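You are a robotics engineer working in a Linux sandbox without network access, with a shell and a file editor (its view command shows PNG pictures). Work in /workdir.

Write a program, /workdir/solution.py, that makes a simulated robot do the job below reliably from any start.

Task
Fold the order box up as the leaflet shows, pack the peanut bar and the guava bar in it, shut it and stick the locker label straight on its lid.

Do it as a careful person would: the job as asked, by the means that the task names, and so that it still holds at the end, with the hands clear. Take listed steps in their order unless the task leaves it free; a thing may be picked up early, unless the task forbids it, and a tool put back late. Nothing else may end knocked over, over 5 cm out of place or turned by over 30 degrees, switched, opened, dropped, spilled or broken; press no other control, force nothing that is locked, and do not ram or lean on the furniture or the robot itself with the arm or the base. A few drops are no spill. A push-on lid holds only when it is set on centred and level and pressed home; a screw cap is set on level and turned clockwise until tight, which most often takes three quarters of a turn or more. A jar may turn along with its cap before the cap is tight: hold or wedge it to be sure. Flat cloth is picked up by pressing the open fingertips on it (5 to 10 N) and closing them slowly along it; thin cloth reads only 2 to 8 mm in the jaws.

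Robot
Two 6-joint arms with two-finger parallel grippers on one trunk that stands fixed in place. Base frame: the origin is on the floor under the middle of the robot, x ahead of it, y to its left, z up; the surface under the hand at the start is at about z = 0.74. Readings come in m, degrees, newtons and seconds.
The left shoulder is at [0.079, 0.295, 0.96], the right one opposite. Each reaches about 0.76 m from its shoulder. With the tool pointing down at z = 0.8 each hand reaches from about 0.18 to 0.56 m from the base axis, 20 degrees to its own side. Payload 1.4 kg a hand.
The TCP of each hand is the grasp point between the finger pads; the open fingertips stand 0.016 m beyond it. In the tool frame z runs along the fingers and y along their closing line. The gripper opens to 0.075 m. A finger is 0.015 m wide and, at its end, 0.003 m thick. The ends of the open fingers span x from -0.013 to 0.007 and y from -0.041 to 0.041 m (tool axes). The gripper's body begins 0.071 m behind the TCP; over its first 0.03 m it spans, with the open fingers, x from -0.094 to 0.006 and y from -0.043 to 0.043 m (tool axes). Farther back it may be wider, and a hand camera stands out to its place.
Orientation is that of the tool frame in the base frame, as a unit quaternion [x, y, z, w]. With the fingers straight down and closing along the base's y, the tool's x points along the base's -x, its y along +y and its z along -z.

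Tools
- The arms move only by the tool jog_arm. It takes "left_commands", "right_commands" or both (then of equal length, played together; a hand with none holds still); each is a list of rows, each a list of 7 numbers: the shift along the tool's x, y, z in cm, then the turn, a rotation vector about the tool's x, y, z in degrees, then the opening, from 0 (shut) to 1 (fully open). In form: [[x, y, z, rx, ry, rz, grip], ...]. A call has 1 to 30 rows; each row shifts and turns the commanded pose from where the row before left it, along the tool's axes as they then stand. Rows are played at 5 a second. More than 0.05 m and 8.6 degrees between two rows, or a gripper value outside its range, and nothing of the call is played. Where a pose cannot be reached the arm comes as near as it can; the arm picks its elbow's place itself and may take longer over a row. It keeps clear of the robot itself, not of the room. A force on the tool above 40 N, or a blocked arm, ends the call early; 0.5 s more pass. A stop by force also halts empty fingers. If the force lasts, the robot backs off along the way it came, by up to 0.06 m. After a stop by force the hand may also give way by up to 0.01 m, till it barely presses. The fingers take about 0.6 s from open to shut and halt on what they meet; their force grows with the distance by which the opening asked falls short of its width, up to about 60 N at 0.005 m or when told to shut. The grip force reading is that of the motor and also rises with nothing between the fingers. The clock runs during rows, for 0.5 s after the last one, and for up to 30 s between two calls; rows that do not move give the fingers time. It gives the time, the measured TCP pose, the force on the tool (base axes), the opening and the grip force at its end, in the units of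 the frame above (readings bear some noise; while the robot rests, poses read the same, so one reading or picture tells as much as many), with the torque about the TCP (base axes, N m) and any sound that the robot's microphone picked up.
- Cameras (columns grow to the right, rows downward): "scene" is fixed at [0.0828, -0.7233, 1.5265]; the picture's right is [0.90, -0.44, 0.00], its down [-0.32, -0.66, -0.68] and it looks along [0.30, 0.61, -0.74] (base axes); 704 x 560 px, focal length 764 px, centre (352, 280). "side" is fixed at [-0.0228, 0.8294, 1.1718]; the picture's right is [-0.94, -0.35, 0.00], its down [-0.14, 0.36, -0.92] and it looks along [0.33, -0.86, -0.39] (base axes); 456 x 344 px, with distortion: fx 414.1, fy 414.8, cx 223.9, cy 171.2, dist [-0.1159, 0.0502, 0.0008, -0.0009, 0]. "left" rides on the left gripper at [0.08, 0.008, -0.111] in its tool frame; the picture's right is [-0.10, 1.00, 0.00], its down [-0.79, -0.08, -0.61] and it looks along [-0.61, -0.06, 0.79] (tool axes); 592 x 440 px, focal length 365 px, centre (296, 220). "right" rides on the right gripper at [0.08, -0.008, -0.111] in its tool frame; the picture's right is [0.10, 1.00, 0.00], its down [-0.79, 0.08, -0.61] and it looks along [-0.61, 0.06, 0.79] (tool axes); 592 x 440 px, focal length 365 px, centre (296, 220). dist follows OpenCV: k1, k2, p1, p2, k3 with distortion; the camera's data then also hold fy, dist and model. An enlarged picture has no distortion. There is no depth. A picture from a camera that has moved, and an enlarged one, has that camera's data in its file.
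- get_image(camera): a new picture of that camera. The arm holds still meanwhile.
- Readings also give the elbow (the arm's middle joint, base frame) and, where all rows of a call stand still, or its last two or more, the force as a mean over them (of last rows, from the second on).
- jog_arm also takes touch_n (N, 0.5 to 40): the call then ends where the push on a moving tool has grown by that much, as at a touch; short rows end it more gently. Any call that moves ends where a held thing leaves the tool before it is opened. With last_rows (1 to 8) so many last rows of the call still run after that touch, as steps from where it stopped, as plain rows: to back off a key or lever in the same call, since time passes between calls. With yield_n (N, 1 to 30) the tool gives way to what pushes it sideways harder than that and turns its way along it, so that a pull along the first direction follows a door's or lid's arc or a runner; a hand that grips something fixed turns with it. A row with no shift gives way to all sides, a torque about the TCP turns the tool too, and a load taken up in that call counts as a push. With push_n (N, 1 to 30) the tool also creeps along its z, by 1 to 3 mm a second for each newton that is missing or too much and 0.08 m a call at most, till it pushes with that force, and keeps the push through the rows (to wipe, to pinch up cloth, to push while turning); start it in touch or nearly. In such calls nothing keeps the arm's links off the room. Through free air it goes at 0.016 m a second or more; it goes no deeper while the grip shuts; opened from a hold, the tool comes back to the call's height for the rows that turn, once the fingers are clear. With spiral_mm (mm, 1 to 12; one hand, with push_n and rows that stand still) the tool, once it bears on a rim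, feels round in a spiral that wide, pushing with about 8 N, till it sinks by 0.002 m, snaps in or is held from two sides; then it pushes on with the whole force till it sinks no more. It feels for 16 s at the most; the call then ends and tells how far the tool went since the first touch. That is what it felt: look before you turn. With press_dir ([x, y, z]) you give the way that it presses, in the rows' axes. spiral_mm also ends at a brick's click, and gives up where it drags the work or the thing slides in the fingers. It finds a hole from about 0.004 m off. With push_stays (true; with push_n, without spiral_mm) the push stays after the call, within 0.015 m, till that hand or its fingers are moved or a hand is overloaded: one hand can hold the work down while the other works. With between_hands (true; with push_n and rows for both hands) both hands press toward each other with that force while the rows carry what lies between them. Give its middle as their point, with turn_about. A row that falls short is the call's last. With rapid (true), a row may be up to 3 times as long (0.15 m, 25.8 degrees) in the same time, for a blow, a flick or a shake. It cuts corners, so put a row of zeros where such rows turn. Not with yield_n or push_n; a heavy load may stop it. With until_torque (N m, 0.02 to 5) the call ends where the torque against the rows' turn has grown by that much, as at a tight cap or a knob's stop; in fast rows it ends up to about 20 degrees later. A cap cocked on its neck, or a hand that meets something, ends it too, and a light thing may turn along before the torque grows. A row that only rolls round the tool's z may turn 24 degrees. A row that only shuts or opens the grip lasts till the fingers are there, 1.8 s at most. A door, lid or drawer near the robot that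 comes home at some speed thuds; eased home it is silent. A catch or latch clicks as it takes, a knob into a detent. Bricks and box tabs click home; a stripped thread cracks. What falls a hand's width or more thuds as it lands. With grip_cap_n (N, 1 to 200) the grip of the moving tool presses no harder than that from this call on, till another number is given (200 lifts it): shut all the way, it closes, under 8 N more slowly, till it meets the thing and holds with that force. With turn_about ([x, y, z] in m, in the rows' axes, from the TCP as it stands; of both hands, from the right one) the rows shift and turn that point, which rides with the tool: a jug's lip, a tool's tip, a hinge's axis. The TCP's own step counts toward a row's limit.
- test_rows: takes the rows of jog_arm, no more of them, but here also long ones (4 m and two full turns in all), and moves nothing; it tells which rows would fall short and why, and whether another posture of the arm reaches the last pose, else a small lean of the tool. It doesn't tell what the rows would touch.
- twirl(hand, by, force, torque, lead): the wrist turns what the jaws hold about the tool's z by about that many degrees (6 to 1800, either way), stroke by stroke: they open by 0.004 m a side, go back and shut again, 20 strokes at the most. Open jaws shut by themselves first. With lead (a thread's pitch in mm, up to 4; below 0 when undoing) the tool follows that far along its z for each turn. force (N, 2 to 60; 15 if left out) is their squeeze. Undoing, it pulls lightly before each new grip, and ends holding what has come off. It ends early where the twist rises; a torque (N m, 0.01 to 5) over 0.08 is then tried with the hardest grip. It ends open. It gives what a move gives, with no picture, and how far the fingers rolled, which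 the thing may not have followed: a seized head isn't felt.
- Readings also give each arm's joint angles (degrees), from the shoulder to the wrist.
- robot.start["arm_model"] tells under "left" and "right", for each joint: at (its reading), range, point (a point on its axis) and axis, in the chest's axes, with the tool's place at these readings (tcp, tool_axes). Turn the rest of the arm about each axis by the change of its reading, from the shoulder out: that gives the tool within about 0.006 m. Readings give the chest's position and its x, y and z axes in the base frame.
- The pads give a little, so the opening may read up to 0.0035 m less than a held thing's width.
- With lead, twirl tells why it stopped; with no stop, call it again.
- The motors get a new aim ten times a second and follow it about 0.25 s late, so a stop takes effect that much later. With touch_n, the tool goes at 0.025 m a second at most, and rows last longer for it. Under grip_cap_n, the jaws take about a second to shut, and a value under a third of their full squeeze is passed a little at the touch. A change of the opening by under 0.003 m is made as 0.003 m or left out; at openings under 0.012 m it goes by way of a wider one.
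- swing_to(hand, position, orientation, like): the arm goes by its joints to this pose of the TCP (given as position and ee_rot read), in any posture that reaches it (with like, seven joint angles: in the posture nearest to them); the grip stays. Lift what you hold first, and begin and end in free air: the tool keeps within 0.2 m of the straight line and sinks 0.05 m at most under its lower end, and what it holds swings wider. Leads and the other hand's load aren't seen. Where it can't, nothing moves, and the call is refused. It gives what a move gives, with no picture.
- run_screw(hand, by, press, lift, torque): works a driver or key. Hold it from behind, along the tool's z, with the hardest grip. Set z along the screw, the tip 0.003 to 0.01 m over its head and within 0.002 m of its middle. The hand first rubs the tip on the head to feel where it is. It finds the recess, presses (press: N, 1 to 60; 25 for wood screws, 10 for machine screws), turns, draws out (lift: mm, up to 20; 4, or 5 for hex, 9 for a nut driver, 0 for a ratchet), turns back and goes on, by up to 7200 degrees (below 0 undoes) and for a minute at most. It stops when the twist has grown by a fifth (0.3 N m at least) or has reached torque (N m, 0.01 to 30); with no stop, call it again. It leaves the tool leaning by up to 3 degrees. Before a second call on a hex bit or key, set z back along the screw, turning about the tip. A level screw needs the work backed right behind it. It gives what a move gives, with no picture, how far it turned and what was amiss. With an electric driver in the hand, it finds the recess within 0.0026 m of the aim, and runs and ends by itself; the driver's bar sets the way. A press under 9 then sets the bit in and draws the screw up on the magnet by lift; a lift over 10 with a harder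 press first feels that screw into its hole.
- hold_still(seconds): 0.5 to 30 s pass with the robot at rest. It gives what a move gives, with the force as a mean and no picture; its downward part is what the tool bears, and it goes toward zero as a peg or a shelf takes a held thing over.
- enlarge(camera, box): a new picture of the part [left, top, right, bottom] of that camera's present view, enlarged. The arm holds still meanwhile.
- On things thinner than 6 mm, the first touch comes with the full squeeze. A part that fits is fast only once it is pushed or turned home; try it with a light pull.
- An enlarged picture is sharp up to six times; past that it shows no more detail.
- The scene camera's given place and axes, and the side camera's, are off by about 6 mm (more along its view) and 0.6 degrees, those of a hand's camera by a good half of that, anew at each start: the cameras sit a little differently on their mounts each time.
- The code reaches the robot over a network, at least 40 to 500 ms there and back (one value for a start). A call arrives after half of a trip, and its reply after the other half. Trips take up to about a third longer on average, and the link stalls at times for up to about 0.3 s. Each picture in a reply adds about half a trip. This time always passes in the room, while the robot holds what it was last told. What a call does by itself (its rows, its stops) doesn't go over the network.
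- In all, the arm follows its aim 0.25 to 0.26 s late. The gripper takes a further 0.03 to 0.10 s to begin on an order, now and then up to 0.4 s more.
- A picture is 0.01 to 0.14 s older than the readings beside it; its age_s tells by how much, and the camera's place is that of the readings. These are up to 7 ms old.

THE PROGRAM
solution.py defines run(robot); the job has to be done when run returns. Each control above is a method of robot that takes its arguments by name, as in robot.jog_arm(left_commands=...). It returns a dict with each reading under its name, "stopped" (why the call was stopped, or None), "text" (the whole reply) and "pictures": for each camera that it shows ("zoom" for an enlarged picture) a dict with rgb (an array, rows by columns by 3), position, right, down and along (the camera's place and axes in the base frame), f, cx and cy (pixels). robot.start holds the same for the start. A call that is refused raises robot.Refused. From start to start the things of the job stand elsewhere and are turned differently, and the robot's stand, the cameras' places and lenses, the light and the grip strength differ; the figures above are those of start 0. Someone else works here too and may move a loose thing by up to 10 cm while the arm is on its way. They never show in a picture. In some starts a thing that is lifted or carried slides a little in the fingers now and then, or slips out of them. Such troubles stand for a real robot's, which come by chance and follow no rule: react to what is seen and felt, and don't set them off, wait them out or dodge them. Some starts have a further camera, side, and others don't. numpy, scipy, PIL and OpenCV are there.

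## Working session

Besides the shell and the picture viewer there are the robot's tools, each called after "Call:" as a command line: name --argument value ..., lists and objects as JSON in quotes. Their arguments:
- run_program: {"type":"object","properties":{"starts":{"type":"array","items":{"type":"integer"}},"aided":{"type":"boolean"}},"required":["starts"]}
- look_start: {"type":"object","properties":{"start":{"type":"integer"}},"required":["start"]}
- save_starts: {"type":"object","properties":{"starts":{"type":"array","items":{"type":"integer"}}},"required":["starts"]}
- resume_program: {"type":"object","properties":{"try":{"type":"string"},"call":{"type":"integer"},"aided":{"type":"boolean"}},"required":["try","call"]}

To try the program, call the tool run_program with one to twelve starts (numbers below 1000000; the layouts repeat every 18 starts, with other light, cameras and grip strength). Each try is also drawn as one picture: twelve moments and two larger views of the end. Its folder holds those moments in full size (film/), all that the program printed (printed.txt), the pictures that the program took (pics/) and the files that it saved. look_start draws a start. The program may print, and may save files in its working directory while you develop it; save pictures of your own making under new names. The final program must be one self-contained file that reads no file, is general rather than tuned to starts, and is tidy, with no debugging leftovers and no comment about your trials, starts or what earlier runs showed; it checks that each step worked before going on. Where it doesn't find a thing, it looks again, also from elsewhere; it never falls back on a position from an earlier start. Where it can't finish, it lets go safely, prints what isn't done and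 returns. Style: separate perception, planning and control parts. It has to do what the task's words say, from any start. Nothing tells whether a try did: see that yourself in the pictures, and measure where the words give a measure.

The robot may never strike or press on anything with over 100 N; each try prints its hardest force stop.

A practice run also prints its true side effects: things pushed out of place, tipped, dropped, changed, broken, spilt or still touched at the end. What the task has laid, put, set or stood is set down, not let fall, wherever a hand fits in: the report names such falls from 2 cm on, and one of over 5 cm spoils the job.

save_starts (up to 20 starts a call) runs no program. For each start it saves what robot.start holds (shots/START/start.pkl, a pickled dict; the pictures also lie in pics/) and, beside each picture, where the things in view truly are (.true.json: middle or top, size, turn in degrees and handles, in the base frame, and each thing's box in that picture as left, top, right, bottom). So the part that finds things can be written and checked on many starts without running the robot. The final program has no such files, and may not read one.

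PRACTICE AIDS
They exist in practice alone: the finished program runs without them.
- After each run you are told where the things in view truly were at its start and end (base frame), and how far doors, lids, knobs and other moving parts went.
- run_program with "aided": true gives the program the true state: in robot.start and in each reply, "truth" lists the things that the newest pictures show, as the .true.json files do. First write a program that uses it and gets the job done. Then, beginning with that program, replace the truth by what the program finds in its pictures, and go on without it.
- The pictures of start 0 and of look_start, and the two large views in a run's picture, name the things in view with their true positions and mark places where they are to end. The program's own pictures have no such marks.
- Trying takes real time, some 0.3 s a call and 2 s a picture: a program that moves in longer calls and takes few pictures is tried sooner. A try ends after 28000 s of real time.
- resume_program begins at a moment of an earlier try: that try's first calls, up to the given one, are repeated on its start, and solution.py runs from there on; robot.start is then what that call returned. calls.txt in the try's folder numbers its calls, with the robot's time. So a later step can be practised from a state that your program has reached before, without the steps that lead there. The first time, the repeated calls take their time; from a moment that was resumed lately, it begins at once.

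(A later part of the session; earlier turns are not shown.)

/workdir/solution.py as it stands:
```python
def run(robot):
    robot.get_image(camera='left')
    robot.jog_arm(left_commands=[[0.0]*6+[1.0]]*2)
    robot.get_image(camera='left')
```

Call:
resume_program --try "126_start195" --call 83 --aided true

```text
start 195: the program ran to its end; ended at 120 s after 3 calls; force stops 0; side effects: ob guava broken; picture: runs/129_start195/film.png
truly, at the start (base frame, m): order box middle [0.449, 0.084, 0.741], turned -97.0 degrees; peanut bar middle [0.443, 0.366, 0.748], turned -177.0 degrees; order box inside top [0.453, 0.084, 0.743], turned -97.0 degrees; guava bar middle [0.641, 0.304, 0.748], turned 1.0 degrees; locker label middle [0.603, -0.264, 0.815], turned -92.0 degrees; order box left front ear middle [0.38, 0.209, 0.741], turned to -0.0 degrees (shut 90.0, open 0.0); order box right front ear middle [0.351, -0.019, 0.741], turned to -0.0 degrees (shut 90.0, open 0.0); order box front wall middle [0.365, 0.095, 0.741], turned to 0.0 degrees (shut 90.0, open 0.0); order box left outer wall middle [0.465, 0.206, 0.741], turned to -0.0 degrees (shut 90.0, open 0.0); order box left wall top middle [0.469, 0.238, 0.741], turned to 0.0 degrees (shut 90.0, open 0.0); order box left inner wall middle [0.473, 0.269, 0.741], turned to 0.0 degrees (shut 90.0, open 0.0); order box right wall top middle [0.43, -0.069, 0.741], turned to 0.0 degrees (shut 90.0, open 0.0); order box right inner wall middle [0.426, -0.101, 0.741], turned to 0.0 degrees (shut 90.0, open 0.0); order box right outer wall middle [0.434, -0.037, 0.741], turned to -0.0 degrees (shut 90.0, open 0.0); order box left back ear middle [0.547, 0.188, 0.741], turned to 0.0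 degrees (shut 90.0, open 0.0); order box right back ear middle [0.518, -0.04, 0.741], turned to 0.0 degrees (shut 90.0, open 0.0)
truly, at the end (base frame, m): order box middle [0.449, 0.084, 0.741], turned -97.0 degrees; peanut bar middle [0.443, 0.364, 0.748], turned -90.0 degrees; order box inside top [0.453, 0.084, 0.743], turned -97.0 degrees; guava bar middle [0.649, 0.304, 0.748], turned 2.0 degrees; locker label middle [0.603, -0.264, 0.815], turned -92.0 degrees; order box left lid wing middle [0.631, 0.165, 0.741], turned to 0.0 degrees (shut 90.0, open 0.0); order box left back ear middle [0.547, 0.188, 0.741], turned to 0.0 degrees (shut 90.0, open 0.0); order box left inner wall middle [0.473, 0.269, 0.741], turned to 0.0 degrees (shut 90.0, open 0.0); order box left wall top middle [0.469, 0.238, 0.741], turned to 0.0 degrees (shut 90.0, open 0.0); order box left outer wall middle [0.465, 0.206, 0.741], turned to -0.0 degrees (shut 90.0, open 0.0); order box lid middle [0.618, 0.063, 0.741], turned to -0.0 degrees (shut 90.0, open 0.0); order box right inner wall middle [0.426, -0.101, 0.741], turned to 0.0 degrees (shut 90.0, open 0.0); order box tuck flap middle [0.697, 0.053, 0.741], turned to -0.0 degrees (shut 90.0, open 0.0); leaflet middle [0.872, 0.155, 0.873], turned -99.0 degrees; order box back wall middle [0.534, 0.073, 0.741], turned to -0.0 degrees (shut 90.0, open 0.0); order box right wall top middle [0.43, -0.069, 0.741], turned to 0.0 degrees (shut 90.0, open 0.0)
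truly, parts that move: order box left front ear turns from 90 (shut) to 0 (open) degrees: -0 at the start, -0 to -0 on the way, -0 at the end; order box right front ear turns from 90 (shut) to 0 (open) degrees: -0 at the start, -0 to -0 on the way, -0 at the end; order box front wall turns from 90 (shut) to 0 (open) degrees: 0 at the start, 0 to 0 on the way, 0 at the end; order box left outer wall turns from 90 (shut) to 0 (open) degrees: -0 at the start, -0 to -0 on the way, -0 at the end; order box left wall top turns from 90 (shut) to 0 (open) degrees: 0 at the start, 0 to 0 on the way, 0 at the end; order box left inner wall turns from 90 (shut) to 0 (open) degrees: 0 at the start, 0 to 0 on the way, 0 at the end; order box right wall top turns from 90 (shut) to 0 (open) degrees: 0 at the start, 0 to 0 on the way, 0 at the end; order box right inner wall turns from 90 (shut) to 0 (open) degrees: 0 at the start, 0 to 0 on the way, 0 at the end
```

```bash
cd /workdir && ls && cat build.sh && ./build.sh src/*.py && md5sum solution.py solution_good3.py && wc -l src/*.py
```

```text
__pycache__
bd.sh
build.sh
bx.sh
bx_old.sh
cp.py
dev
dry.py
dryall.sh
ed.py
ends.py
exp
lib.py
mont.py
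off.py
out.sh
pics
plot.py
rep.sh
runs
shots
sm.py
solution.py
solution_good1.py
solution_good3.py
src
src_good1
src_good2
src_good3
src_old
src_old1
src_old2
src_old3
src_old4
src_old5
src_old6
src_old7
src_old8
src_old9
start0
tmp
tr.sh
v.py
#!/bin/bash
# usage: build.sh file1 file2 ...  -> solution.py
cd /workdir; for f in "$@"; do cat $f; echo; echo; done > solution.py; python3 -m py_compile solution.py
970972c80521a4788ed3526468b60aa3  solution.py
970972c80521a4788ed3526468b60aa3  solution_good3.py
   220 src/a_geom.py
    88 src/b_model.py
    77 src/c0_world.py
   252 src/c2_vision.py
   150 src/c3_things.py
    74 src/c4_armmodel.py
   276 src/d_plan.py
    16 src/f0_poses.py
   378 src/f1_moves.py
   224 src/f2_moves.py
   127 src/f3_places.py
   209 src/g0_body.py
   151 src/g1_hands.py
   203 src/g2_eyes.py
   457 src/h_job.py
  2902 total
```

```bash
cd /workdir && cat src/h_job.py
```

```text
# ==============================================================================================
# THE JOB
# ==============================================================================================

ON_BACK_WALL = partial(press_holds, spots=[(100, v, 1.5) for v in (-75, -40, 40, 75)])
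ON_BOTTOM = partial(press_holds, spots=[(25, v, 1.5, 90) for v in (-100, -50, 50, 100)])
ON_SIDE_PANELS = partial(press_holds, spots=[(10, v, 1.5, 0) for v in (-200, -185, 185, 200)], force=22.0)
ON_SIDES = partial(press_holds, spots=[(10, -190, 1.5, 0), (10, 190, 1.5, 0), *((0, v, 1.5, 90) for v in (-100, -60, 60, 100))])
ON_RIM = partial(press_holds, spots=[(-21, v, 59.6, 0) for v in (-89, 89)], force=14.0, aside=0.035, above=0.018)

FRONT = ["front", "left front ear", "right front ear"]
BITTEN = FRONT + ["bottom"]
WALLS = {"front": (front_wall_folds, FRONT), "back": (back_wall_folds, ["tuck", "lid", "back"])}
EARS = ["left back ear", "left front ear", "right back ear", "right front ear"]
LABEL_BALLS = chain_of_balls((-25, 0, 15, 18), (25, 0, 15, 18), 3)
ACROSS = dict(zip(BARS, (-32, 32)))  # mm from the tray's middle to where each bar is laid
BAR_GRIPS = {BARS[0]: (8.0, BAR[1] + np.array([6, -5]) * MM),  # the firmer bar is held by a set force,
             BARS[1]: (FULL_GRIP, BAR[1] + np.array([4, 1, -2]) * MM)}  # the softer one at a set width, reached in the smallest steps
TRAY = dict.fromkeys(["front", "back", *side_panels("left"), *side_panels("right")], 90.0)
SHUT = {"lid": 91.0, "tuck": 90.0}
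TUCKED = 63  # the angle of the lid from which on its tuck flap stays inside the front wall
TRIES = 4
WORTH_MOVING = 1.3  # the saving in a move's cost for which the box is set elsewhere first


def expect(condition, otherwise):
    if not condition:
        raise Failure(otherwise)


class Job:
    def __init__(self, robot):
        self.world = World()
        self.hands = Hands(Body(robot), self.world)
        self.eyes, self.planner = Eyes(self.hands), self.hands.planner
        self.surveyed = self.labelled = False
        self.label_taken = None  # by which hand, and the pose of its strip there

    def stages(self):
        """What is to be done, how it is done, and how to tell that it is. With each setback, a fold may lack a little more."""
        def bent(name, least, most=180, leeway=1):
            return lambda: least - leeway * len(self.planner.setbacks) <= self.world.angles[name] <= most

        return [("finding the things", self.find_things, lambda: self.surveyed),
                ("breaking the creases", self.break_creases, bent("front", 18)),
                ("front wall", partial(self.raise_wall, "front"), bent("front", 85, 100)),
                ("back wall", partial(self.raise_wall, "back"), bent("back", 85, 100)),
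                *((ear, partial(self.fold_ear, ear), bent(ear, least, leeway=3)) for least in (70, 82) for ear in EARS),
                *((side + " side wall", partial(self.roll_side, side), partial(self.is_latched, side)) for side in SIDES),
                *(("packing the " + bar, partial(self.pack, bar), partial(self.is_packed, bar)) for bar in BARS),
                ("tuck flap", self.fold_tuck, bent("tuck", 60, leeway=4)),
                *((side + " wing", partial(self.fold_wing, side), bent(side + " wing", 86)) for side in SIDES),
                ("shutting the lid", self.shut_lid, bent("lid", 79)),
                ("laying the label", self.lay_label, self.is_label_laid),
                ("pressing the label on", self.press_label, lambda: self.labelled)]

    def is_latched(self, side):
        return side + " inner" in self.world.fast

    def is_packed(self, name):
        return name not in self.world.bars

    def is_label_laid(self):
        return self.label_taken and not self.hands.carrying and self.eyes.label_on(lid_middle(self.world)) is not None

    def attempt(self, act, is_done):
        """Works at a stage until it is done; after a try that fails, the hands are freed and the box is seen afresh."""
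        self.planner.setbacks = []
        for tries_left in reversed(range(TRIES)):
            try:
                if tries_left < TRIES - 1:
                    self.planner.setbacks.append(self.hands.last_way)
                    self.hands.free()
                    if self.surveyed:
                        self.eyes.look(reach=15)
                if not is_done():
                    act()
                return expect(is_done(), "it didn't hold")
            except Failure:
                if not tries_left:
                    raise

    def prepare(self, ways, touched, holds=None):
        """Chooses among the ways to make a move on the box and those to hold it meanwhile, takes the hold
        and brings the other hand to its start. Gives the move for the box as it is seen from there."""
        world, hands = self.world, self.hands

        def approached(move):
            hands.approach(move)
            self.eyes.look([*self.eyes.fixed, move.side])
            return apart(world.box, planned) < 0.01 and replace(move, steps=moved(move.steps, world.box @ inv(planned)))

        for _ in range(TRIES):
            planned = world.box
            if holds:
                move, hold = self.planner.best_with_hold(ways(world), touched, hands.with_present(holds(world)))
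            else:
                move, hold = self.planner.best(ways(world), touched), None
            if not hands.has_hold(hold):
                hands.let_go()
                hold = hold and approached(hold)
                if hold:
                    hands.take_hold(hold)
                if (holds and not hold) or "bottom" in world.worked:
                    continue
            move = approached(move)
            if move:
                return move
            hands.let_go()
        raise Failure("the box doesn't stay where it is")

    def make(self, ways, touched, holds=None):
        move = self.prepare(ways, touched, holds)
        self.hands.lead(move.side, move.steps)
        self.stand_back()

    def stand_back(self, reach=8):
        """Takes both hands away, so that all cameras see the box, and looks at it."""
        self.hands.let_go()
        self.hands.park(*sorted(SIDES, key=lambda side: side != self.hands.last_way[0]))
        self.eyes.look(reach=reach)

    def take_box_to(self, goal):
        """Takes the box to the goal by its front wall or else by its flat side panels, unless it is about there."""
        world, (distance, angle), ways = self.world, gap(self.world.box, goal), partial(box_returns, goal=goal)
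        if distance < 0.01 and angle < 4:
            return
        if self.planner.least_cost(ways(world), FRONT) < 4 + 3 * len(self.planner.setbacks):
            return self.make(ways, FRONT)
        course = blank_course(world, goal)
        if all(world.angles[side + " outer"] < 3 and self.planner.least_cost(slides(world, course, side), ()) < 4 for side in SIDES):
            self.slide_blank(course)
            self.stand_back(20)

    def set_box_for(self, ways, touched, holds=None, worth=WORTH_MOVING):
        """Takes the box to where a move is made with more ease, if there is such a place."""
        cost = partial(cost_at, self.planner, moves=ways(self.world), touched=touched)
        least, goal = cost(self.world.box, holds=holds) - worth, self.world.box
        places = [(cost(box), box) for box in box_places(self.world) if least > 0]
        for unheld, box in sorted(places, key=lambda entry: entry[0]):
            if unheld < least:
                least, goal = min((least, goal), (cost(box, holds=holds), box), key=lambda entry: entry[0])
        self.take_box_to(goal)

    def work(self, ways, touched, holds=None, worth=WORTH_MOVING):
        self.set_box_for(ways, touched, holds, worth)
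        self.make(ways, touched, holds)

    def find_things(self):
        self.hands.park(*SIDES)
        self.eyes.find_blank()
        self.eyes.survey()
        self.eyes.measure_arms()
        self.eyes.survey()
        self.surveyed = True

    def first_place_cost(self, box):
        world = copy(self.world)
        world.box, world.bars = box, {}
        planner, ways = Planner(world, self.hands.arms), first_folds(world, work_place(world))
        planner.setbacks = self.planner.setbacks
        if planner.least_cost(ways, BITTEN) >= TOO_CRAMPED:
            return np.inf
        return planner.least_cost(ways, BITTEN, ON_BACK_WALL(world)) + first_place_costs(world, [box])[0]

    def place_blank(self):
        """Moves the bars out of the way and slides the flat blank to where its first fold can be made."""
        world = self.world
        places = ((self.first_place_cost(box), box) for box in first_places(world))
        places = list(islice((entry for entry in places if entry[0] < np.inf), 12))
        expect(places, "there is no room for the first fold")
        least, goal = min(places, key=lambda entry: entry[0])
        for strokes in range(14):
            course = blank_course(world, goal)
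            is_placed = self.first_place_cost(world.box) < least + 1.5 + 0.3 * strokes
            points = needed_room(world, [world.box] if is_placed else course)
            in_the_way = [name for name in BARS if bar_room(world.bars[name], points) < 0.008]
            awkward = [name for name in BARS if strokes < 3 and not self.can_pack(name, world.bars[name])]
            if not (self.shift_bar(in_the_way + awkward, points) or self.shift_bar(in_the_way, points, anywhere=True)):
                if is_placed:
                    return
                self.slide_blank(course[:4])
            self.eyes.look(reach=20)
        raise Failure("the flat box doesn't slide into place")

    def slide_blank(self, course):
        world, hands = self.world, self.hands
        left = self.planner.best(slides(world, course, "left"), ())
        right = self.planner.best_beside(slides(world, course, "right"), (), left)
        for move in (left, right):
            hands.travel(move.side, move.steps[0].tip, 0.0)
        if self.eyes.look(list(self.eyes.fixed)) < 0.008:
            hands.body.follow(left=left.steps, right=right.steps)
            world.box = course[-1]

    def break_creases(self):
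        world, hands = self.world, self.hands
        self.place_blank()
        ways = partial(first_folds, goal=work_place(world), press=8.5 + 1.2 * len(self.planner.setbacks))
        move = self.prepare(ways, BITTEN, ON_BACK_WALL)
        bite, fold, carry = sections(move)
        hands.lead(move.side, bite)
        self.eyes.look()
        expect(world.angles["bottom"] > 2, "the finger slipped off the front edge")
        hands.lead(move.side, fold)
        hands.let_go()
        hands.make_way(move)
        self.eyes.look()
        expect(world.angles["bottom"] > 20, "the front wall isn't in the fingers")
        hands.lead(move.side, carry)
        self.stand_back(15)

    def raise_wall(self, name):
        """Bends a wall so far over that it springs back to upright."""
        world, hands, (ways, touched) = self.world, self.hands, WALLS[name]
        ways, holds = partial(ways, goal=EARS_LANDED), ON_BOTTOM if name == "front" else ON_SIDE_PANELS
        self.set_box_for(ways, touched, holds)
        move = self.prepare(ways, touched, holds)
        (bending, release), planned, force = sections(move), world.box, 8.0

        def press(force, lead=0.0):
            return wall_press(world, name, moved(bending, world.box @ inv(planned))[-1], force, lead)

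        hands.lead(move.side, bending)
        lack = UPRIGHT / KEPT - EARS_LANDED
        while force < 27 and lack > 2 and apart(world.box, planned) < 0.01:
            hands.lead(move.side, [press(force, min(3.0, 0.6 * lack))])
            self.eyes.look()
            before, lack = lack, UPRIGHT / KEPT - world.angles[name]
            force += np.clip((lack - 2) / 2.2, 0.0, 2.8) + 1.2 * (before - lack < 1)
        hands.lead(move.side, [replace(press(force / 2), dwell=SETTING)] + moved(release, world.box @ inv(planned)))
        self.stand_back()

    def fold_ear(self, name):
        self.work(partial(ear_folds, name=name, goal=158 if "back" in name else 150), [name], ON_SIDES)

    def straighten_walls(self, holds):
        for name, (ways, touched) in WALLS.items():
            for goal in (92, 96):
                if self.world.angles[name] < UPRIGHT - 2.5:
                    self.work(partial(ways, goal=goal), touched, holds, 3 * WORTH_MOVING)

    def latch(self, ways, panels, holds):
        """Gets a rolled side wall between the fingers in the best of these ways, and strokes it down until it clicks."""
        self.set_box_for(ways, panels, holds, 3 * WORTH_MOVING)
        move = self.prepare(ways, panels, holds)
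        taking, low = sections(move)[0], move.steps[-2].tip
        self.hands.lead(move.side, taking)
        for squeeze in (6.5, 10.0, 8.0):
            if "click" not in self.hands.body.heard:
                self.hands.lead(move.side, stroke_down(low, squeeze))
                self.hands.body.relax(move.side)
        self.hands.lead(move.side, off_the_wall(low))
        self.stand_back()
        expect(self.world.angles[panels[0]] >= 80, "the side wall sprang back")

    def roll_side(self, side):
        world, body, other, panels = self.world, self.hands.body, OTHER[side], side_panels(side)
        if self.is_latched(other):
            holds = partial(side_holds, side=other)
        else:
            holds = partial(press_holds, spots=[(u, SIGN[other] * 93, 1.5, 90) for u in (0, 12, 25)])
        if world.angles[panels[0]] < 8:
            self.work(partial(side_lifts, side=side), panels[:3], holds)
            expect(world.angles[panels[0]] >= 8, "the finger slipped off the side panel's edge")
        if world.angles[panels[0]] < 80:
            self.set_box_for(partial(side_rolls, side=side), panels, holds)
            if not self.is_latched(other):
                self.straighten_walls(holds)
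            self.latch(partial(side_rolls, side=side), panels, holds)
        elif "click" not in body.heard:
            self.latch(partial(side_pinches, side=side), panels, holds)
        self.make(partial(top_presses, side=side), panels)
        expect("click" in body.heard, "the tabs didn't click into their slots")
        world.angles.update(dict.fromkeys(panels, 90.0))
        world.fast, body.heard = world.fast | set(panels), ""

    def reach_for(self, name, place, ways, touched):
        """Brings a hand to the start of the best way to take a thing. Gives that move for the
        thing as it is seen from there, and the thing's pose."""
        for _ in range(TRIES):
            planned, move = place, self.planner.best(ways(place), touched)
            self.hands.approach(move)
            place = self.eyes.locate(name, planned, [move.side])
            if apart(place, planned, 0.04) < 0.012:
                taking, rest = sections(move)
                return replace(move, steps=moved(taking, place @ inv(planned)) + rest), place
        raise Failure("the %s doesn't stay where it is" % name)

    def carry_bar(self, name, ways, into_box=False):
        """Takes a bar to where the best of the ways leads, and tells the pose that it should then have."""
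        world, hands = self.world, self.hands
        move, world.bars[name] = self.reach_for(name, world.bars[name], ways, [name])
        (taking, laying), side, arm = sections(move), move.side, hands.arms[move.side]
        hands.lead(side, taking[:-1])
        hands.body.close_gently(side, *BAR_GRIPS[name])
        hands.lead(side, taking[-1:])
        expect(arm.grip > 0.5 and arm.opening < BAR[1] + 0.006, "the %s isn't in the fingers" % name)
        world.carried, planned, held = name, world.box, inv(taking[-2].tip) @ world.bars[name]
        load = np.column_stack([apply(held, BAR_BALLS[:, :3]), BAR_BALLS[:, 3]])
        try:
            hands.travel(side, laying[0].tip, load=load)
            if into_box:
                self.eyes.look()
                laying = moved(laying, world.box @ inv(planned))
        except Failure:
            hands.travel(side, taking[-1].tip, load=load)
            hands.lead(side, [Step(taking[-2].tip, pace=0.004)])
            raise
        finally:
            world.carried = None
        expect(arm.grip > 0.5, "the %s slipped out of the fingers" % name)
        hands.lead(side, laying)
        return next(step.tip for step in laying if step.squeeze) @ held

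    def shift_bar(self, names, points, anywhere=False):
        """Lays one of these bars clear of the points, where it can be packed from or else anywhere. Tells whether one could be."""
        for name in names:
            rests = (rest for rest in bar_rests(self.world, name, points) if anywhere or self.can_pack(name, rest[1], 3.5))
            ways = partial(bar_shifts, goals=list(islice(rests, 8)))
            if self.planner.least_cost(ways(self.world.bars[name]), [name]) < TOO_CRAMPED:
                laid = self.carry_bar(name, ways)
                self.hands.park(*SIDES)
                self.world.bars[name] = self.eyes.locate(name, laid)
                return True
        return False

    def can_pack(self, name, bar, limit=5.0):
        """Whether a hand can take a bar from this pose into the tray at its work place, when its turn comes."""
        world = copy(self.world)
        world.angles, world.bars = TRAY, {later: world.bars[later] for later in BARS[BARS.index(name) + 1:]}
        world.box = work_place(world)
        return Planner(world, self.hands.arms).least_cost(bar_packs(world, bar, ACROSS[name]), ()) < limit

    def pack(self, name):
        world = self.world
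        self.take_box_to(work_place(world))
        world.bars.update({bar: self.eyes.locate(bar, place) for bar, place in world.bars.items()})
        footprint = around(world.corners(), 0.04) * [1, 1, 0] + TABLE * Z
        for _ in range(2):
            if not self.can_pack(name, world.bars[name]) and not self.shift_bar([name], footprint):
                self.shift_bar(reversed(world.bars), footprint, anywhere=True)
        self.carry_bar(name, partial(bar_packs, world, across=ACROSS[name]), into_box=True)
        expect(self.eyes.is_in_box(name), "the %s isn't seen in the box" % name)
        del world.bars[name]

    def fold_tuck(self):
        self.work(partial(tuck_folds, goal=120), ["tuck"], ON_RIM if self.world.angles["lid"] > 8 else None)

    def fold_wing(self, side):
        self.work(partial(wing_folds, side=side, goal=161), [side + " wing"], partial(front_holds, side=OTHER[side]))

    def label_cost(self, yaw):
        """How hard it would be to get the label onto the shut box if that were turned so."""
        world = copy(self.world)
        world.box, world.angles = slid(work_place(world), (0, 0, yaw)), {**world.angles, **SHUT}
        return Planner(world, self.hands.arms).least_cost(label_takes(world, world.label), ["feeder", "lid"]) + (yaw / 40) ** 2

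    def shut_lid(self):
        world, hands = self.world, self.hands
        if world.angles["lid"] > TUCKED:
            return self.make(lid_presses, ["tuck", "lid"])
        self.take_box_to(slid(work_place(world), (0, 0, min((0, 15, 30, 45, -15, -30), key=self.label_cost))))
        move = self.prepare(lid_shuts, ["tuck", "lid"], ON_RIM if world.angles["lid"] > 20 else None)
        (wedging, tucking, pressing), planned = sections(move), world.box

        def lead(steps):
            hands.lead(move.side, moved(steps, world.box @ inv(planned)))

        lead(wedging)
        if hands.holding:
            lead([replace(wedging[-1], push=-Z, tracked=False)])
            hands.let_go()
            hands.make_way(move)
        self.eyes.look(reach=15)
        expect(world.angles["tuck"] > 119 - 10 * len(self.planner.setbacks), "the tuck flap isn't bent far enough")
        for steps in (tucking, tucking[-1:], tucking[-1:]):
            if world.angles["lid"] < TUCKED + 3:
                lead(steps)
                self.eyes.look(reach=15)
        expect(world.angles["lid"] > TUCKED, "the lid doesn't come down")
        lead(pressing)
        self.stand_back(12)

    def take_label(self):
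        move, self.world.label = self.reach_for("label", self.world.label, partial(label_takes, self.world), ["feeder", "lid"])
        self.hands.lead(move.side, sections(move)[0])
        self.label_taken = move.side, inv(label_grip(*move.variant)) @ HANGING_STRIP

    def bring_label(self, side, held):
        """Takes the label, whose strip is expected to have this pose in the hand, over the lid. Gives the move that lays it."""
        world, hands = self.world, self.hands
        hands.carrying = side
        for _ in range(3):
            laying = label_laying(world, side, held)
            hands.make_way(laying)
            hands.travel(side, laying.steps[0].tip, 0.0, LABEL_BALLS)
            tip = hands.arms[side].tip
            seen = self.eyes.held_strip(tip @ held, laying)
            if seen is None and self.eyes.label_on(world.label) is not None:
                self.label_taken = hands.carrying = None
            expect(seen is not None, "the label isn't seen in the fingers")
            held, turn = inv(tip) @ seen, gap(seen, tip @ held)[1]
            if turn < 7:
                break
        self.eyes.look()
        hands.make_way(laying)
        return label_laying(world, side, held)

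    def lay_label(self):
        world, hands = self.world, self.hands
        world.angles, world.fast = {**world.angles, **SHUT}, set(NAMES)
        if not self.label_taken:
            self.take_label()
        laying = self.bring_label(*self.label_taken)
        hold = self.planner.best_beside(label_holds(world, OTHER[laying.side]), ["lid"], laying, 0.08)
        down, out = sections(laying)
        hands.lead(laying.side, down)
        hands.carrying = None
        hands.travel(hold.side, hold.steps[0].tip, 0.0)
        hands.take_hold(hold)
        hands.lead(laying.side, out)
        hands.make_way(hold)
        hands.let_go()
        hands.park(hold.side, laying.side)
        self.eyes.look()

    def press_label(self):
        self.make(label_presses, ["lid"])
        lid = lid_middle(self.world)
        label = self.eyes.label_on(lid)
        self.hands.park(*SIDES)
        expect(label is not None and apart(label, lid) < 0.015, "the label isn't seen straight on the lid")
        self.labelled = True

    def give_up(self):
        """Sets down what is carried and takes the hands off the work."""
        if self.hands.carrying:
            with suppress(Failure):
                self.hands.travel(self.hands.carrying, sections(label_laying(self.world, *self.label_taken))[0][-1].tip)
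        self.hands.carrying = None
        self.hands.free()


def run(robot):
    job = Job(robot)
    stages = job.stages()
    try:
        while stages:
            job.attempt(*stages[0][1:])
            stages.pop(0)
    except (Failure, robot.Refused) as failure:
        print("Stopped at '%s': %s. Not done: %s." % (stages[0][0], failure, ", ".join(stage[0] for stage in stages)))
        try:
            job.give_up()
        except (Failure, robot.Refused) as failure:
            print("The hands aren't clear: %s." % failure)
```

```bash
cd /workdir && cat src/g0_body.py src/f3_places.py
```

```text
# ==============================================================================================
# CONTROL: the soft arms, aimed so that the fingertips go where they should
# ==============================================================================================

BREAKAWAY = 0.15  # degrees of travel over which a joint's friction turns round


def trailing(side, q, slip):
    """The degrees by which each joint trails its command when it has last moved that way."""
    load = AS_BUILT[side].gravity_torque(q)
    band = [0.43, 0.27, 0.32, 0.85, 0.82, 0.68] + np.abs(load) * [0, 0.14, 0.14, 0.27, 0.49, 0]
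    return band * slip + [-0.09, 0.07, -0.28, 0.22, -0.03, -0.01] + load * [0, -0.03, -0.01, -0.09, -0.34, 0]


def read_pose(reply, side):
    """Where the motors say that the fingertips are."""
    return pose(Rotation.from_quat(reply[side + "_ee_rot"]).as_matrix(), reply[side + "_position"]) @ TCP_TO_TIP


class Arm:
    def __init__(self, side, reply):
        self.side, self.built = side, AS_BUILT[side]
        self.model = ArmModel(side, inv(read_pose(reply, side)) @ camera_pose(reply["pictures"][side]))
        self.slip = np.zeros(6)  # the way in which each joint has last moved
        self.vigour = 1.0  # the share of a planned push that it gives
        self.narrowest = 0.0  # the opening that counts as shut, on a soft thing
        self.read(reply)
        self.aimed_opening = min(self.opening, WIDEST)
        self.restart()

    def read(self, reply):
        q = joints_from_reading(self.side, reply[self.side + "_joint angles"])
        J = self.built.jacobian(q, TCP_TO_TIP[2, 3])
        finer = np.array(reply[self.side + "_position"]) - (self.built.forward(q) @ TIP_TO_TCP)[:3, 3]
        self.q = q + np.degrees(J.T @ np.linalg.solve(J @ J.T + 0.002 * np.eye(3), finer))
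        self.opening, self.grip = reply[self.side + "_opening"], reply[self.side + "_finger_force"]
        self.reading = read_pose(reply, self.side)

    def restart(self):
        self.command, self.slip, self.trim, self.push = self.reading, np.zeros(6), np.zeros(6), np.zeros(3)
        self.aim, self.aimed_q = self.tip, self.q.copy()

    @property
    def chain(self):
        return self.model.chain

    @property
    def true_joints(self):
        return self.q + self.model.error(self.q, self.slip)

    @property
    def tip(self):
        return self.chain.forward(self.true_joints)

    def command_for(self, tip, push):
        """The pose to ask for so that, past friction and give, the tips get there with that force."""
        q = self.chain.inverse(tip)
        q = q - self.model.error(q, np.zeros(6))
        self.slip = np.clip(self.slip + (q - self.aimed_q) / BREAKAWAY, -1, 1)
        self.aim, self.aimed_q, self.push = tip, q, push
        lead = trailing(self.side, q, self.slip) - self.model.play * self.slip + self.trim
        return self.built.forward(np.clip(q + lead + self.vigour * push @ self.built.give(q), JOINT_LOW - 3, JOINT_HIGH + 3))

    def make_up(self, share, most=4.0):
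        """Trims the command by a share of what the joints lack, up to so many newtons' worth."""
        miss = share * (self.aimed_q - self.q - self.model.play * self.slip)
        slip = np.clip(self.slip + miss / BREAKAWAY, -1, 1)
        trim, self.slip = self.trim + miss - (slip - self.slip) * BREAKAWAY, slip
        force = np.linalg.lstsq(self.built.give(self.q).T, trim, rcond=None)[0]
        self.trim = trim / max(1.0, np.linalg.norm(force) / most)


class Body:
    """Both arms and the cameras."""

    def __init__(self, robot):
        self.robot = robot
        self.arms = {side: Arm(side, robot.start) for side in SIDES}
        self.heard = ""

    def call(self, name, **arguments):
        reply = getattr(self.robot, name)(**arguments)
        if "left_position" in reply:
            for arm in self.arms.values():
                arm.read(reply)
            self.heard += reply["text"]
        return reply

    def follow(self, **steps):
        """Leads one hand, or both together, through their steps."""
        now = {side: Step(self.arms[side].aim, self.arms[side].aimed_opening, self.arms[side].push) for side in steps}
        course = []
        for goals in zip(*steps.values()):
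            goals = dict(zip(steps, goals))
            count = 1
            for side, goal in goals.items():
                distance, angle = gap(now[side].tip, goal.tip)
                change = np.linalg.norm((goal.push - now[side].push) * [1, 1, 0.25])
                count = max(count, *np.ceil([distance / goal.pace, angle / 7, change / 1.5,
                                             abs(goal.opening - now[side].opening) / 0.025]).astype(int))
            course += [{side: Step(blend(now[side].tip, goal.tip, s), (1 - s) * now[side].opening + s * goal.opening,
                                   (1 - s) * now[side].push + s * goal.push) for side, goal in goals.items()}
                       for s in np.arange(1, count + 1) / count]
            now = goals
        if any(np.isnan(self.arms[side].chain.inverse(np.array([goals[side].tip for goals in course]))).any() for side in steps):
            raise Failure("out of the arm's reach")
        while course:
            course = course[self._play(course):]

    def _rows(self, goals):
        """The rows that take each hand on to its goal."""
        ends = {side: (self.arms[side].command, self.arms[side].command_for(goal.tip, goal.push))
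                for side, goal in goals.items()}
        count = max(int(max(distance / 0.048, angle / 8.3)) + 1 for distance, angle in (gap(*e) for e in ends.values()))
        rows = [{} for _ in range(count)]
        for side, (start, end) in ends.items():
            arm = self.arms[side]
            arm.aimed_opening = float(np.clip(goals[side].opening, arm.narrowest, WIDEST))
            for i, row in enumerate(rows):
                command = blend(start, end, (i + 1) / count)
                change, arm.command = TCP_TO_TIP @ inv(arm.command) @ command @ TIP_TO_TCP, command
                row[side] = [*(100 * change[:3, 3]).tolist(), *np.degrees(log_rot(change[:3, :3])).tolist(),
                             arm.aimed_opening / WIDEST]
        return rows

    def _play(self, course):
        """Plays as much of the course as one call takes and tells how many of its goals that was."""
        rows, reached = [], []
        while len(rows) < 26 and len(set(reached)) < len(course):
            more = self._rows(course[len(set(reached))])
            rows, reached = rows + more, reached + [len(set(reached)) + 1] * len(more)
        reply = self.call("jog_arm", **{side + "_commands": [row[side] for row in rows] for side in course[0]})
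        if not reply["stopped"] and "out of reach" not in reply["text"]:
            return reached[-1]
        for side in course[0]:
            if not self.regain(side) and "%s hand" % OTHER[side] not in reply["text"]:
                self.arms[side].restart()
        stop = re.search(r"row (\d+) \((left|right) hand\).*?(left the tool|force on the tool)", reply["stopped"] or "")
        if not stop or (stop[3] == "force on the tool" and not self._ease(stop[2], course)):
            raise Failure("a move " + reply["stopped"]) if reply["stopped"] else FellShort("a move fell short")
        return reached[min(int(stop[1]), len(rows)) - 1]

    def _ease(self, side, course):
        """Lets a hand press less hard if it only holds the work down; tells whether it does."""
        self.arms[side].vigour *= 0.75
        return len(course[0]) == 2 and self.arms[side].vigour > 0.5 and gap(course[0][side].tip, course[-1][side].tip)[0] < 1e-4

    def regain(self, side):
        """Makes the commanded pose known again, as is needed after a move that was cut short; tells whether that worked."""
        arm = self.arms[side]
        tcp, here = arm.reading @ TIP_TO_TCP, arm.reading
        try:
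            self.call("swing_to", hand=side, position=tcp[:3, 3].tolist(), like=joints_to_reading(side, arm.q),
                      orientation=Rotation.from_matrix(tcp[:3, :3]).as_quat().tolist())
        except self.robot.Refused:
            return False
        arm.restart()
        arm.command = here
        return True

    def check_arrival(self, side):
        """In free air, a hand that rests far from its aim has another commanded pose than is thought."""
        arm = self.arms[side]
        goal = Step(arm.aim, arm.aimed_opening)
        if gap(arm.tip, arm.aim)[0] > 0.006 and self.regain(side):
            self.follow(**{side: [goal] * 2})

    def squeeze(self, side, force, opening, rows=4):
        """Takes the fingers to this opening, with no more than this force from now on. What they hold is let go first."""
        if opening > self.arms[side].aimed_opening:
            self._move_fingers(side, opening, rows)
            rows = 1
        self._move_fingers(side, opening, rows, grip_cap_n=force)

    def _move_fingers(self, side, opening, rows, **options):
        arm, here = self.arms[side], self.arms[side].reading
        arm.aimed_opening, arm.narrowest = opening, 0.0
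        if self.call("jog_arm", **{side + "_commands": [[0.0] * 6 + [opening / WIDEST]] * rows}, **options)["stopped"]:
            arm.command = here

    def relax(self, side):
        """Aims the hand at where it is, so that it doesn't spring on when its fingers let go."""
        arm = self.arms[side]
        self.follow(**{side: [Step(arm.tip, arm.aimed_opening)]})

    def close_gently(self, side, force, openings):
        """Takes a light carton by way of these openings with no more than this force, and by narrower ones if it isn't felt."""
        arm = self.arms[side]
        for less in (0.0, 0.001, 0.003):
            self._move_fingers(side, openings[0] - less, 1, grip_cap_n=force)
            for opening in openings[1:]:
                self._move_fingers(side, opening - less, 2)
            if arm.grip > 0.7:
                break
        arm.narrowest = arm.aimed_opening

    def settle(self, side, tolerance=0.002, tries=2):
        """In free air, trims the command until the tips are at their aim."""
        arm = self.arms[side]
        for _ in range(tries):
            if np.linalg.norm((arm.tip - arm.aim)[:3, 3] * [1, 1, 0.4]) < tolerance:
                break
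            goal = Step(arm.aim, arm.aimed_opening)
            arm.make_up(0.6)
            try:
                self.follow(**{side: [goal] * 2})
            except Failure:
                return self.follow(**{side: [goal] * 2})
        arm.trim = np.zeros(6)
RIM = EDGES[EDGES[:, 6] > 0][::4, :3]  # points round the flat blank
NEAR_RIM = RIM[RIM[:, 0] < 0.115]  # those that stay low once the lid is up
BLANK_MIDDLE = pose(p=(0.05, 0.0, 0.0))


def lying(x, y, yaw=0.0, height=CARD / 2):
    return pose(rot(Z, yaw), (x, y, TABLE + height))


def rim_gaps(block, boxes, rim=RIM):
    return block.gaps((apply(np.array(boxes), rim), 0.0)).min(axis=-1)


def blank_costs(world, boxes, berth):
    """How near the flat blank comes, in each of these poses, to what stands on the table for good."""
    blocks = [block for name, block in world.blocks().items() if name not in BARS] + [SHELF]
    return sum(crowding(rim_gaps(block, boxes), berth) for block in blocks)


def work_place(world):
    """Where both hands can get at the box from all sides. While the lid lies back, it needs room before the leaflet."""
    xs, ys = np.arange(0.352, 0.39, 0.004), np.arange(0.03, 0.108, 0.005)
    boxes = np.array([lying(x, y) for x, y in product(xs, ys)])
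    is_open, blocks = world.angles["back"] < 60, world.blocks()
    costs = ((((0.374 if is_open else 0.386, 0.03) - boxes[:, :2, 3]) / (0.02, 0.05)) ** 2).sum(axis=1)
    costs += 14 * crowding(rim_gaps(blocks["feeder"], boxes, NEAR_RIM), 0.1)
    if is_open and "leaflet" in blocks:
        costs += crowding(rim_gaps(blocks["leaflet"], boxes), 0.04) + 300 * np.maximum(0, -rim_gaps(blocks["leaflet"], boxes))
    return boxes[costs.argmin()]


def first_place_costs(world, boxes):
    """How ill each pose of the flat blank suits the first fold, for which a finger needs table before its front edge."""
    boxes, goal = np.array(boxes), work_place(world)
    front = apply(boxes, np.array([[-0.1153, -0.06, 0], [-0.1153, 0.06, 0]]))[..., 0]
    yaws = np.array([yaw_of(box) for box in boxes])
    return ((((boxes - goal)[:, :2, 3] / [0.07, 0.05]) ** 2).sum(axis=1) + (yaws / 16) ** 2 + 4 * blank_costs(world, boxes, 0.015)
            + 6 * crowding(front.mean(axis=1) - world.table_edge, 0.042) + 60 * crowding(front.max(axis=1) - SHELF_FRONT, 0.075))


def first_places(world):
    """The poses of the flat blank that promise most for the first fold, the best first."""
    boxes = [lying(*place) for place in product(np.arange(0.3, 0.47, 0.008), np.arange(-0.03, 0.16, 0.03), range(-24, 25, 8))]
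    return [boxes[i] for i in np.argsort(first_place_costs(world, boxes))[:60]]


def blank_course(world, goal):
    """Poses through which the flat blank slides to the goal."""
    start, goal = world.box @ BLANK_MIDDLE, goal @ BLANK_MIDDLE
    distance, angle = gap(start, goal)
    shares, courses = np.linspace(0, 1, int(max(distance / 0.02, angle / 8)) + 2)[1:], []
    for detour in product(np.arange(-0.06, 0.07, 0.02), repeat=2):
        course = [shifted(blend(start, goal, s), sin(180 * s) * np.r_[detour, 0]) @ inv(BLANK_MIDDLE) for s in shares]
        courses.append((blank_costs(world, course, 0.02).sum() + 10 * np.hypot(*detour), course))
    return min(courses, key=lambda entry: entry[0])[1]


def slides(world, course, side):
    """Ways for one hand to press on its own end of the blank, where that lies flat, and to take it through these poses."""
    moves, press, boxes = [], 6.0, np.array([world.box] + course)
    spots = [(0, 185), (0, 122), (35, 185), (-35, 185)] + [(-86, 60), (-85, 115), (85, 115), (170, 55), (250, 30)] * int(world.angles["front"] < 5)
    spots += [(u, -v) for u, v in spots]
    for spot, heading, lean in product(spots, (-40, 0, 40), product((0, -20, -35), (0, 20))):
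        points = apply(boxes, np.array([*spot, 1.5]) * MM)
        aside = (SIGN[side] * (points - (boxes @ BLANK_MIDDLE)[:, :3, 3])[:, 1]).min()
        if aside > 0.07 and points[:, 0].min() > world.table_edge + 0.03:
            tips = standing(hand(heading, (lean[0], SIGN[side] * lean[1])), points)
            steps = [Step(shifted(tips[0], 0.04 * Z)), Step(shifted(tips[0], 0.005 * Z)), Step(tips[0], push=-press * Z, pace=0.003)]
            steps += [Step(tip, push=press * (0.38 * unit(way) - Z)) for tip, way in zip(tips[1:], np.diff(points, axis=0))]
            steps += [steps[-1], Step(tips[-1], push=-press * Z), Step(tips[-1]), Step(shifted(tips[-1], 0.04 * Z))]
            moves.append(Move(side, steps, (np.hypot(*lean) / 45) ** 2 + (heading / 120) ** 2 + 0.1 / aside, (spot, heading, lean)))
    return moves


def box_returns(world, goal):
    """Ways to pinch the front wall, once that is up, and to take the box to the goal."""
    hinge, angle, moves = Hinge(world, "front"), world.angles["front"], []
    for side, flip, slant, along in product(SIDES, (1, -1), (-20, 0, 20, 40), (38, -38)):
        tip = pose(astride(hinge, angle, flip, SIGN[side] * slant), hinge.point(along, 38, angle))
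        boxes = [blend(world.box, goal, share) for share in span(0, 1, 0.3)]
        steps = [Step(drawn_back(tip, 0.05), 0.034), Step(tip, 0.034, exact=True), Step(tip, squeeze=25.0)]
        steps += [Step(box @ inv(world.box) @ tip, box=box) for box in boxes]
        last = steps[-1]
        steps += [replace(last, exact=True), replace(last, opening=0.034, squeeze=FULL_GRIP), Step(drawn_back(last.tip, 0.05), 0.034, box=goal)]
        moves.append(Move(side, steps, (slant / 50) ** 2, (flip, slant, along)))
    return moves


def box_places(world):
    """Poses round the work place in which the box stands clear of all else."""
    work, rim = work_place(world), apply(inv(world.box), world.corners())
    boxes = [slid(work, way) for way in product((-20, 0, 20), (-30, 0, 30), (-12, 0, 12)) if any(way)]
    room = np.min([rim_gaps(block, boxes, rim) for block in world.blocks().values()], axis=0)
    return [work] + [box for box, free in zip(boxes, room) if free > 0.015 and box[0, 3] > world.table_edge + 0.075]


def cost_at(planner, box, moves, touched, holds=None):
    """How hard the best of these moves would be with the box in another pose, and how far that is from its work place."""
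    world, by = copy(planner.world), box @ inv(planner.world.box)
    world.box, (distance, angle) = box, gap(box, work_place(world))
    moves = [replace(move, steps=moved(move.steps, by)) for move in moves]
    return Planner(world, planner.arms).least_cost(moves, touched, holds and holds(world)) + (distance / 0.04) ** 2 + (angle / 15) ** 2


def needed_room(world, course):
    """Points of the table that the box passes on its course and that the fingers need round it afterward."""
    work = work_place(world)
    boxes = course + [blend(course[-1], work, s) for s in (0.5, 1.0)]
    margins = grid(np.linspace(-0.07, 0.09, 6), np.linspace(-0.26, 0.26, 15), 0.0).reshape(-1, 3)
    return np.vstack([apply(np.array(boxes), RIM).reshape(-1, 3), apply(work, margins)])


def bar_room(bar, points):
    return Block(bar, BAR / 2).gaps((points, 0.0)).min()


def bar_rests(world, name, points):
    """Free places for a bar on its own side of the box, clear of these points; each comes with its cost, the cheapest first."""
    bar, others = world.bars[name], [block for other, block in world.blocks().items() if other != name]
    outline, goals = grid(np.linspace(-0.06, 0.05, 6), np.linspace(-0.04, 0.04, 4), 0.0).reshape(-1, 3), []
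    farthest = max(0.52, *(abs(place[1, 3]) for place in world.bars.values()))
    for x, y in product(np.arange(max(0.32, world.table_edge + 0.07), 0.63, 0.03), np.arange(0.24, farthest, 0.025)):
        goal = lying(x, np.sign(bar[1, 3]) * y, 0, BAR[2] / 2)
        room = min([bar_room(goal, points)] + [rim_gaps(block, [goal], outline)[0] - block.berth for block in others])
        if room > 0.012:
            goals.append((crowding(room, 0.04) + 4 * gap(goal, bar)[0] + 3 * np.hypot(x - 0.44, y - 0.33), goal))
    return sorted(goals, key=lambda entry: entry[0])
```

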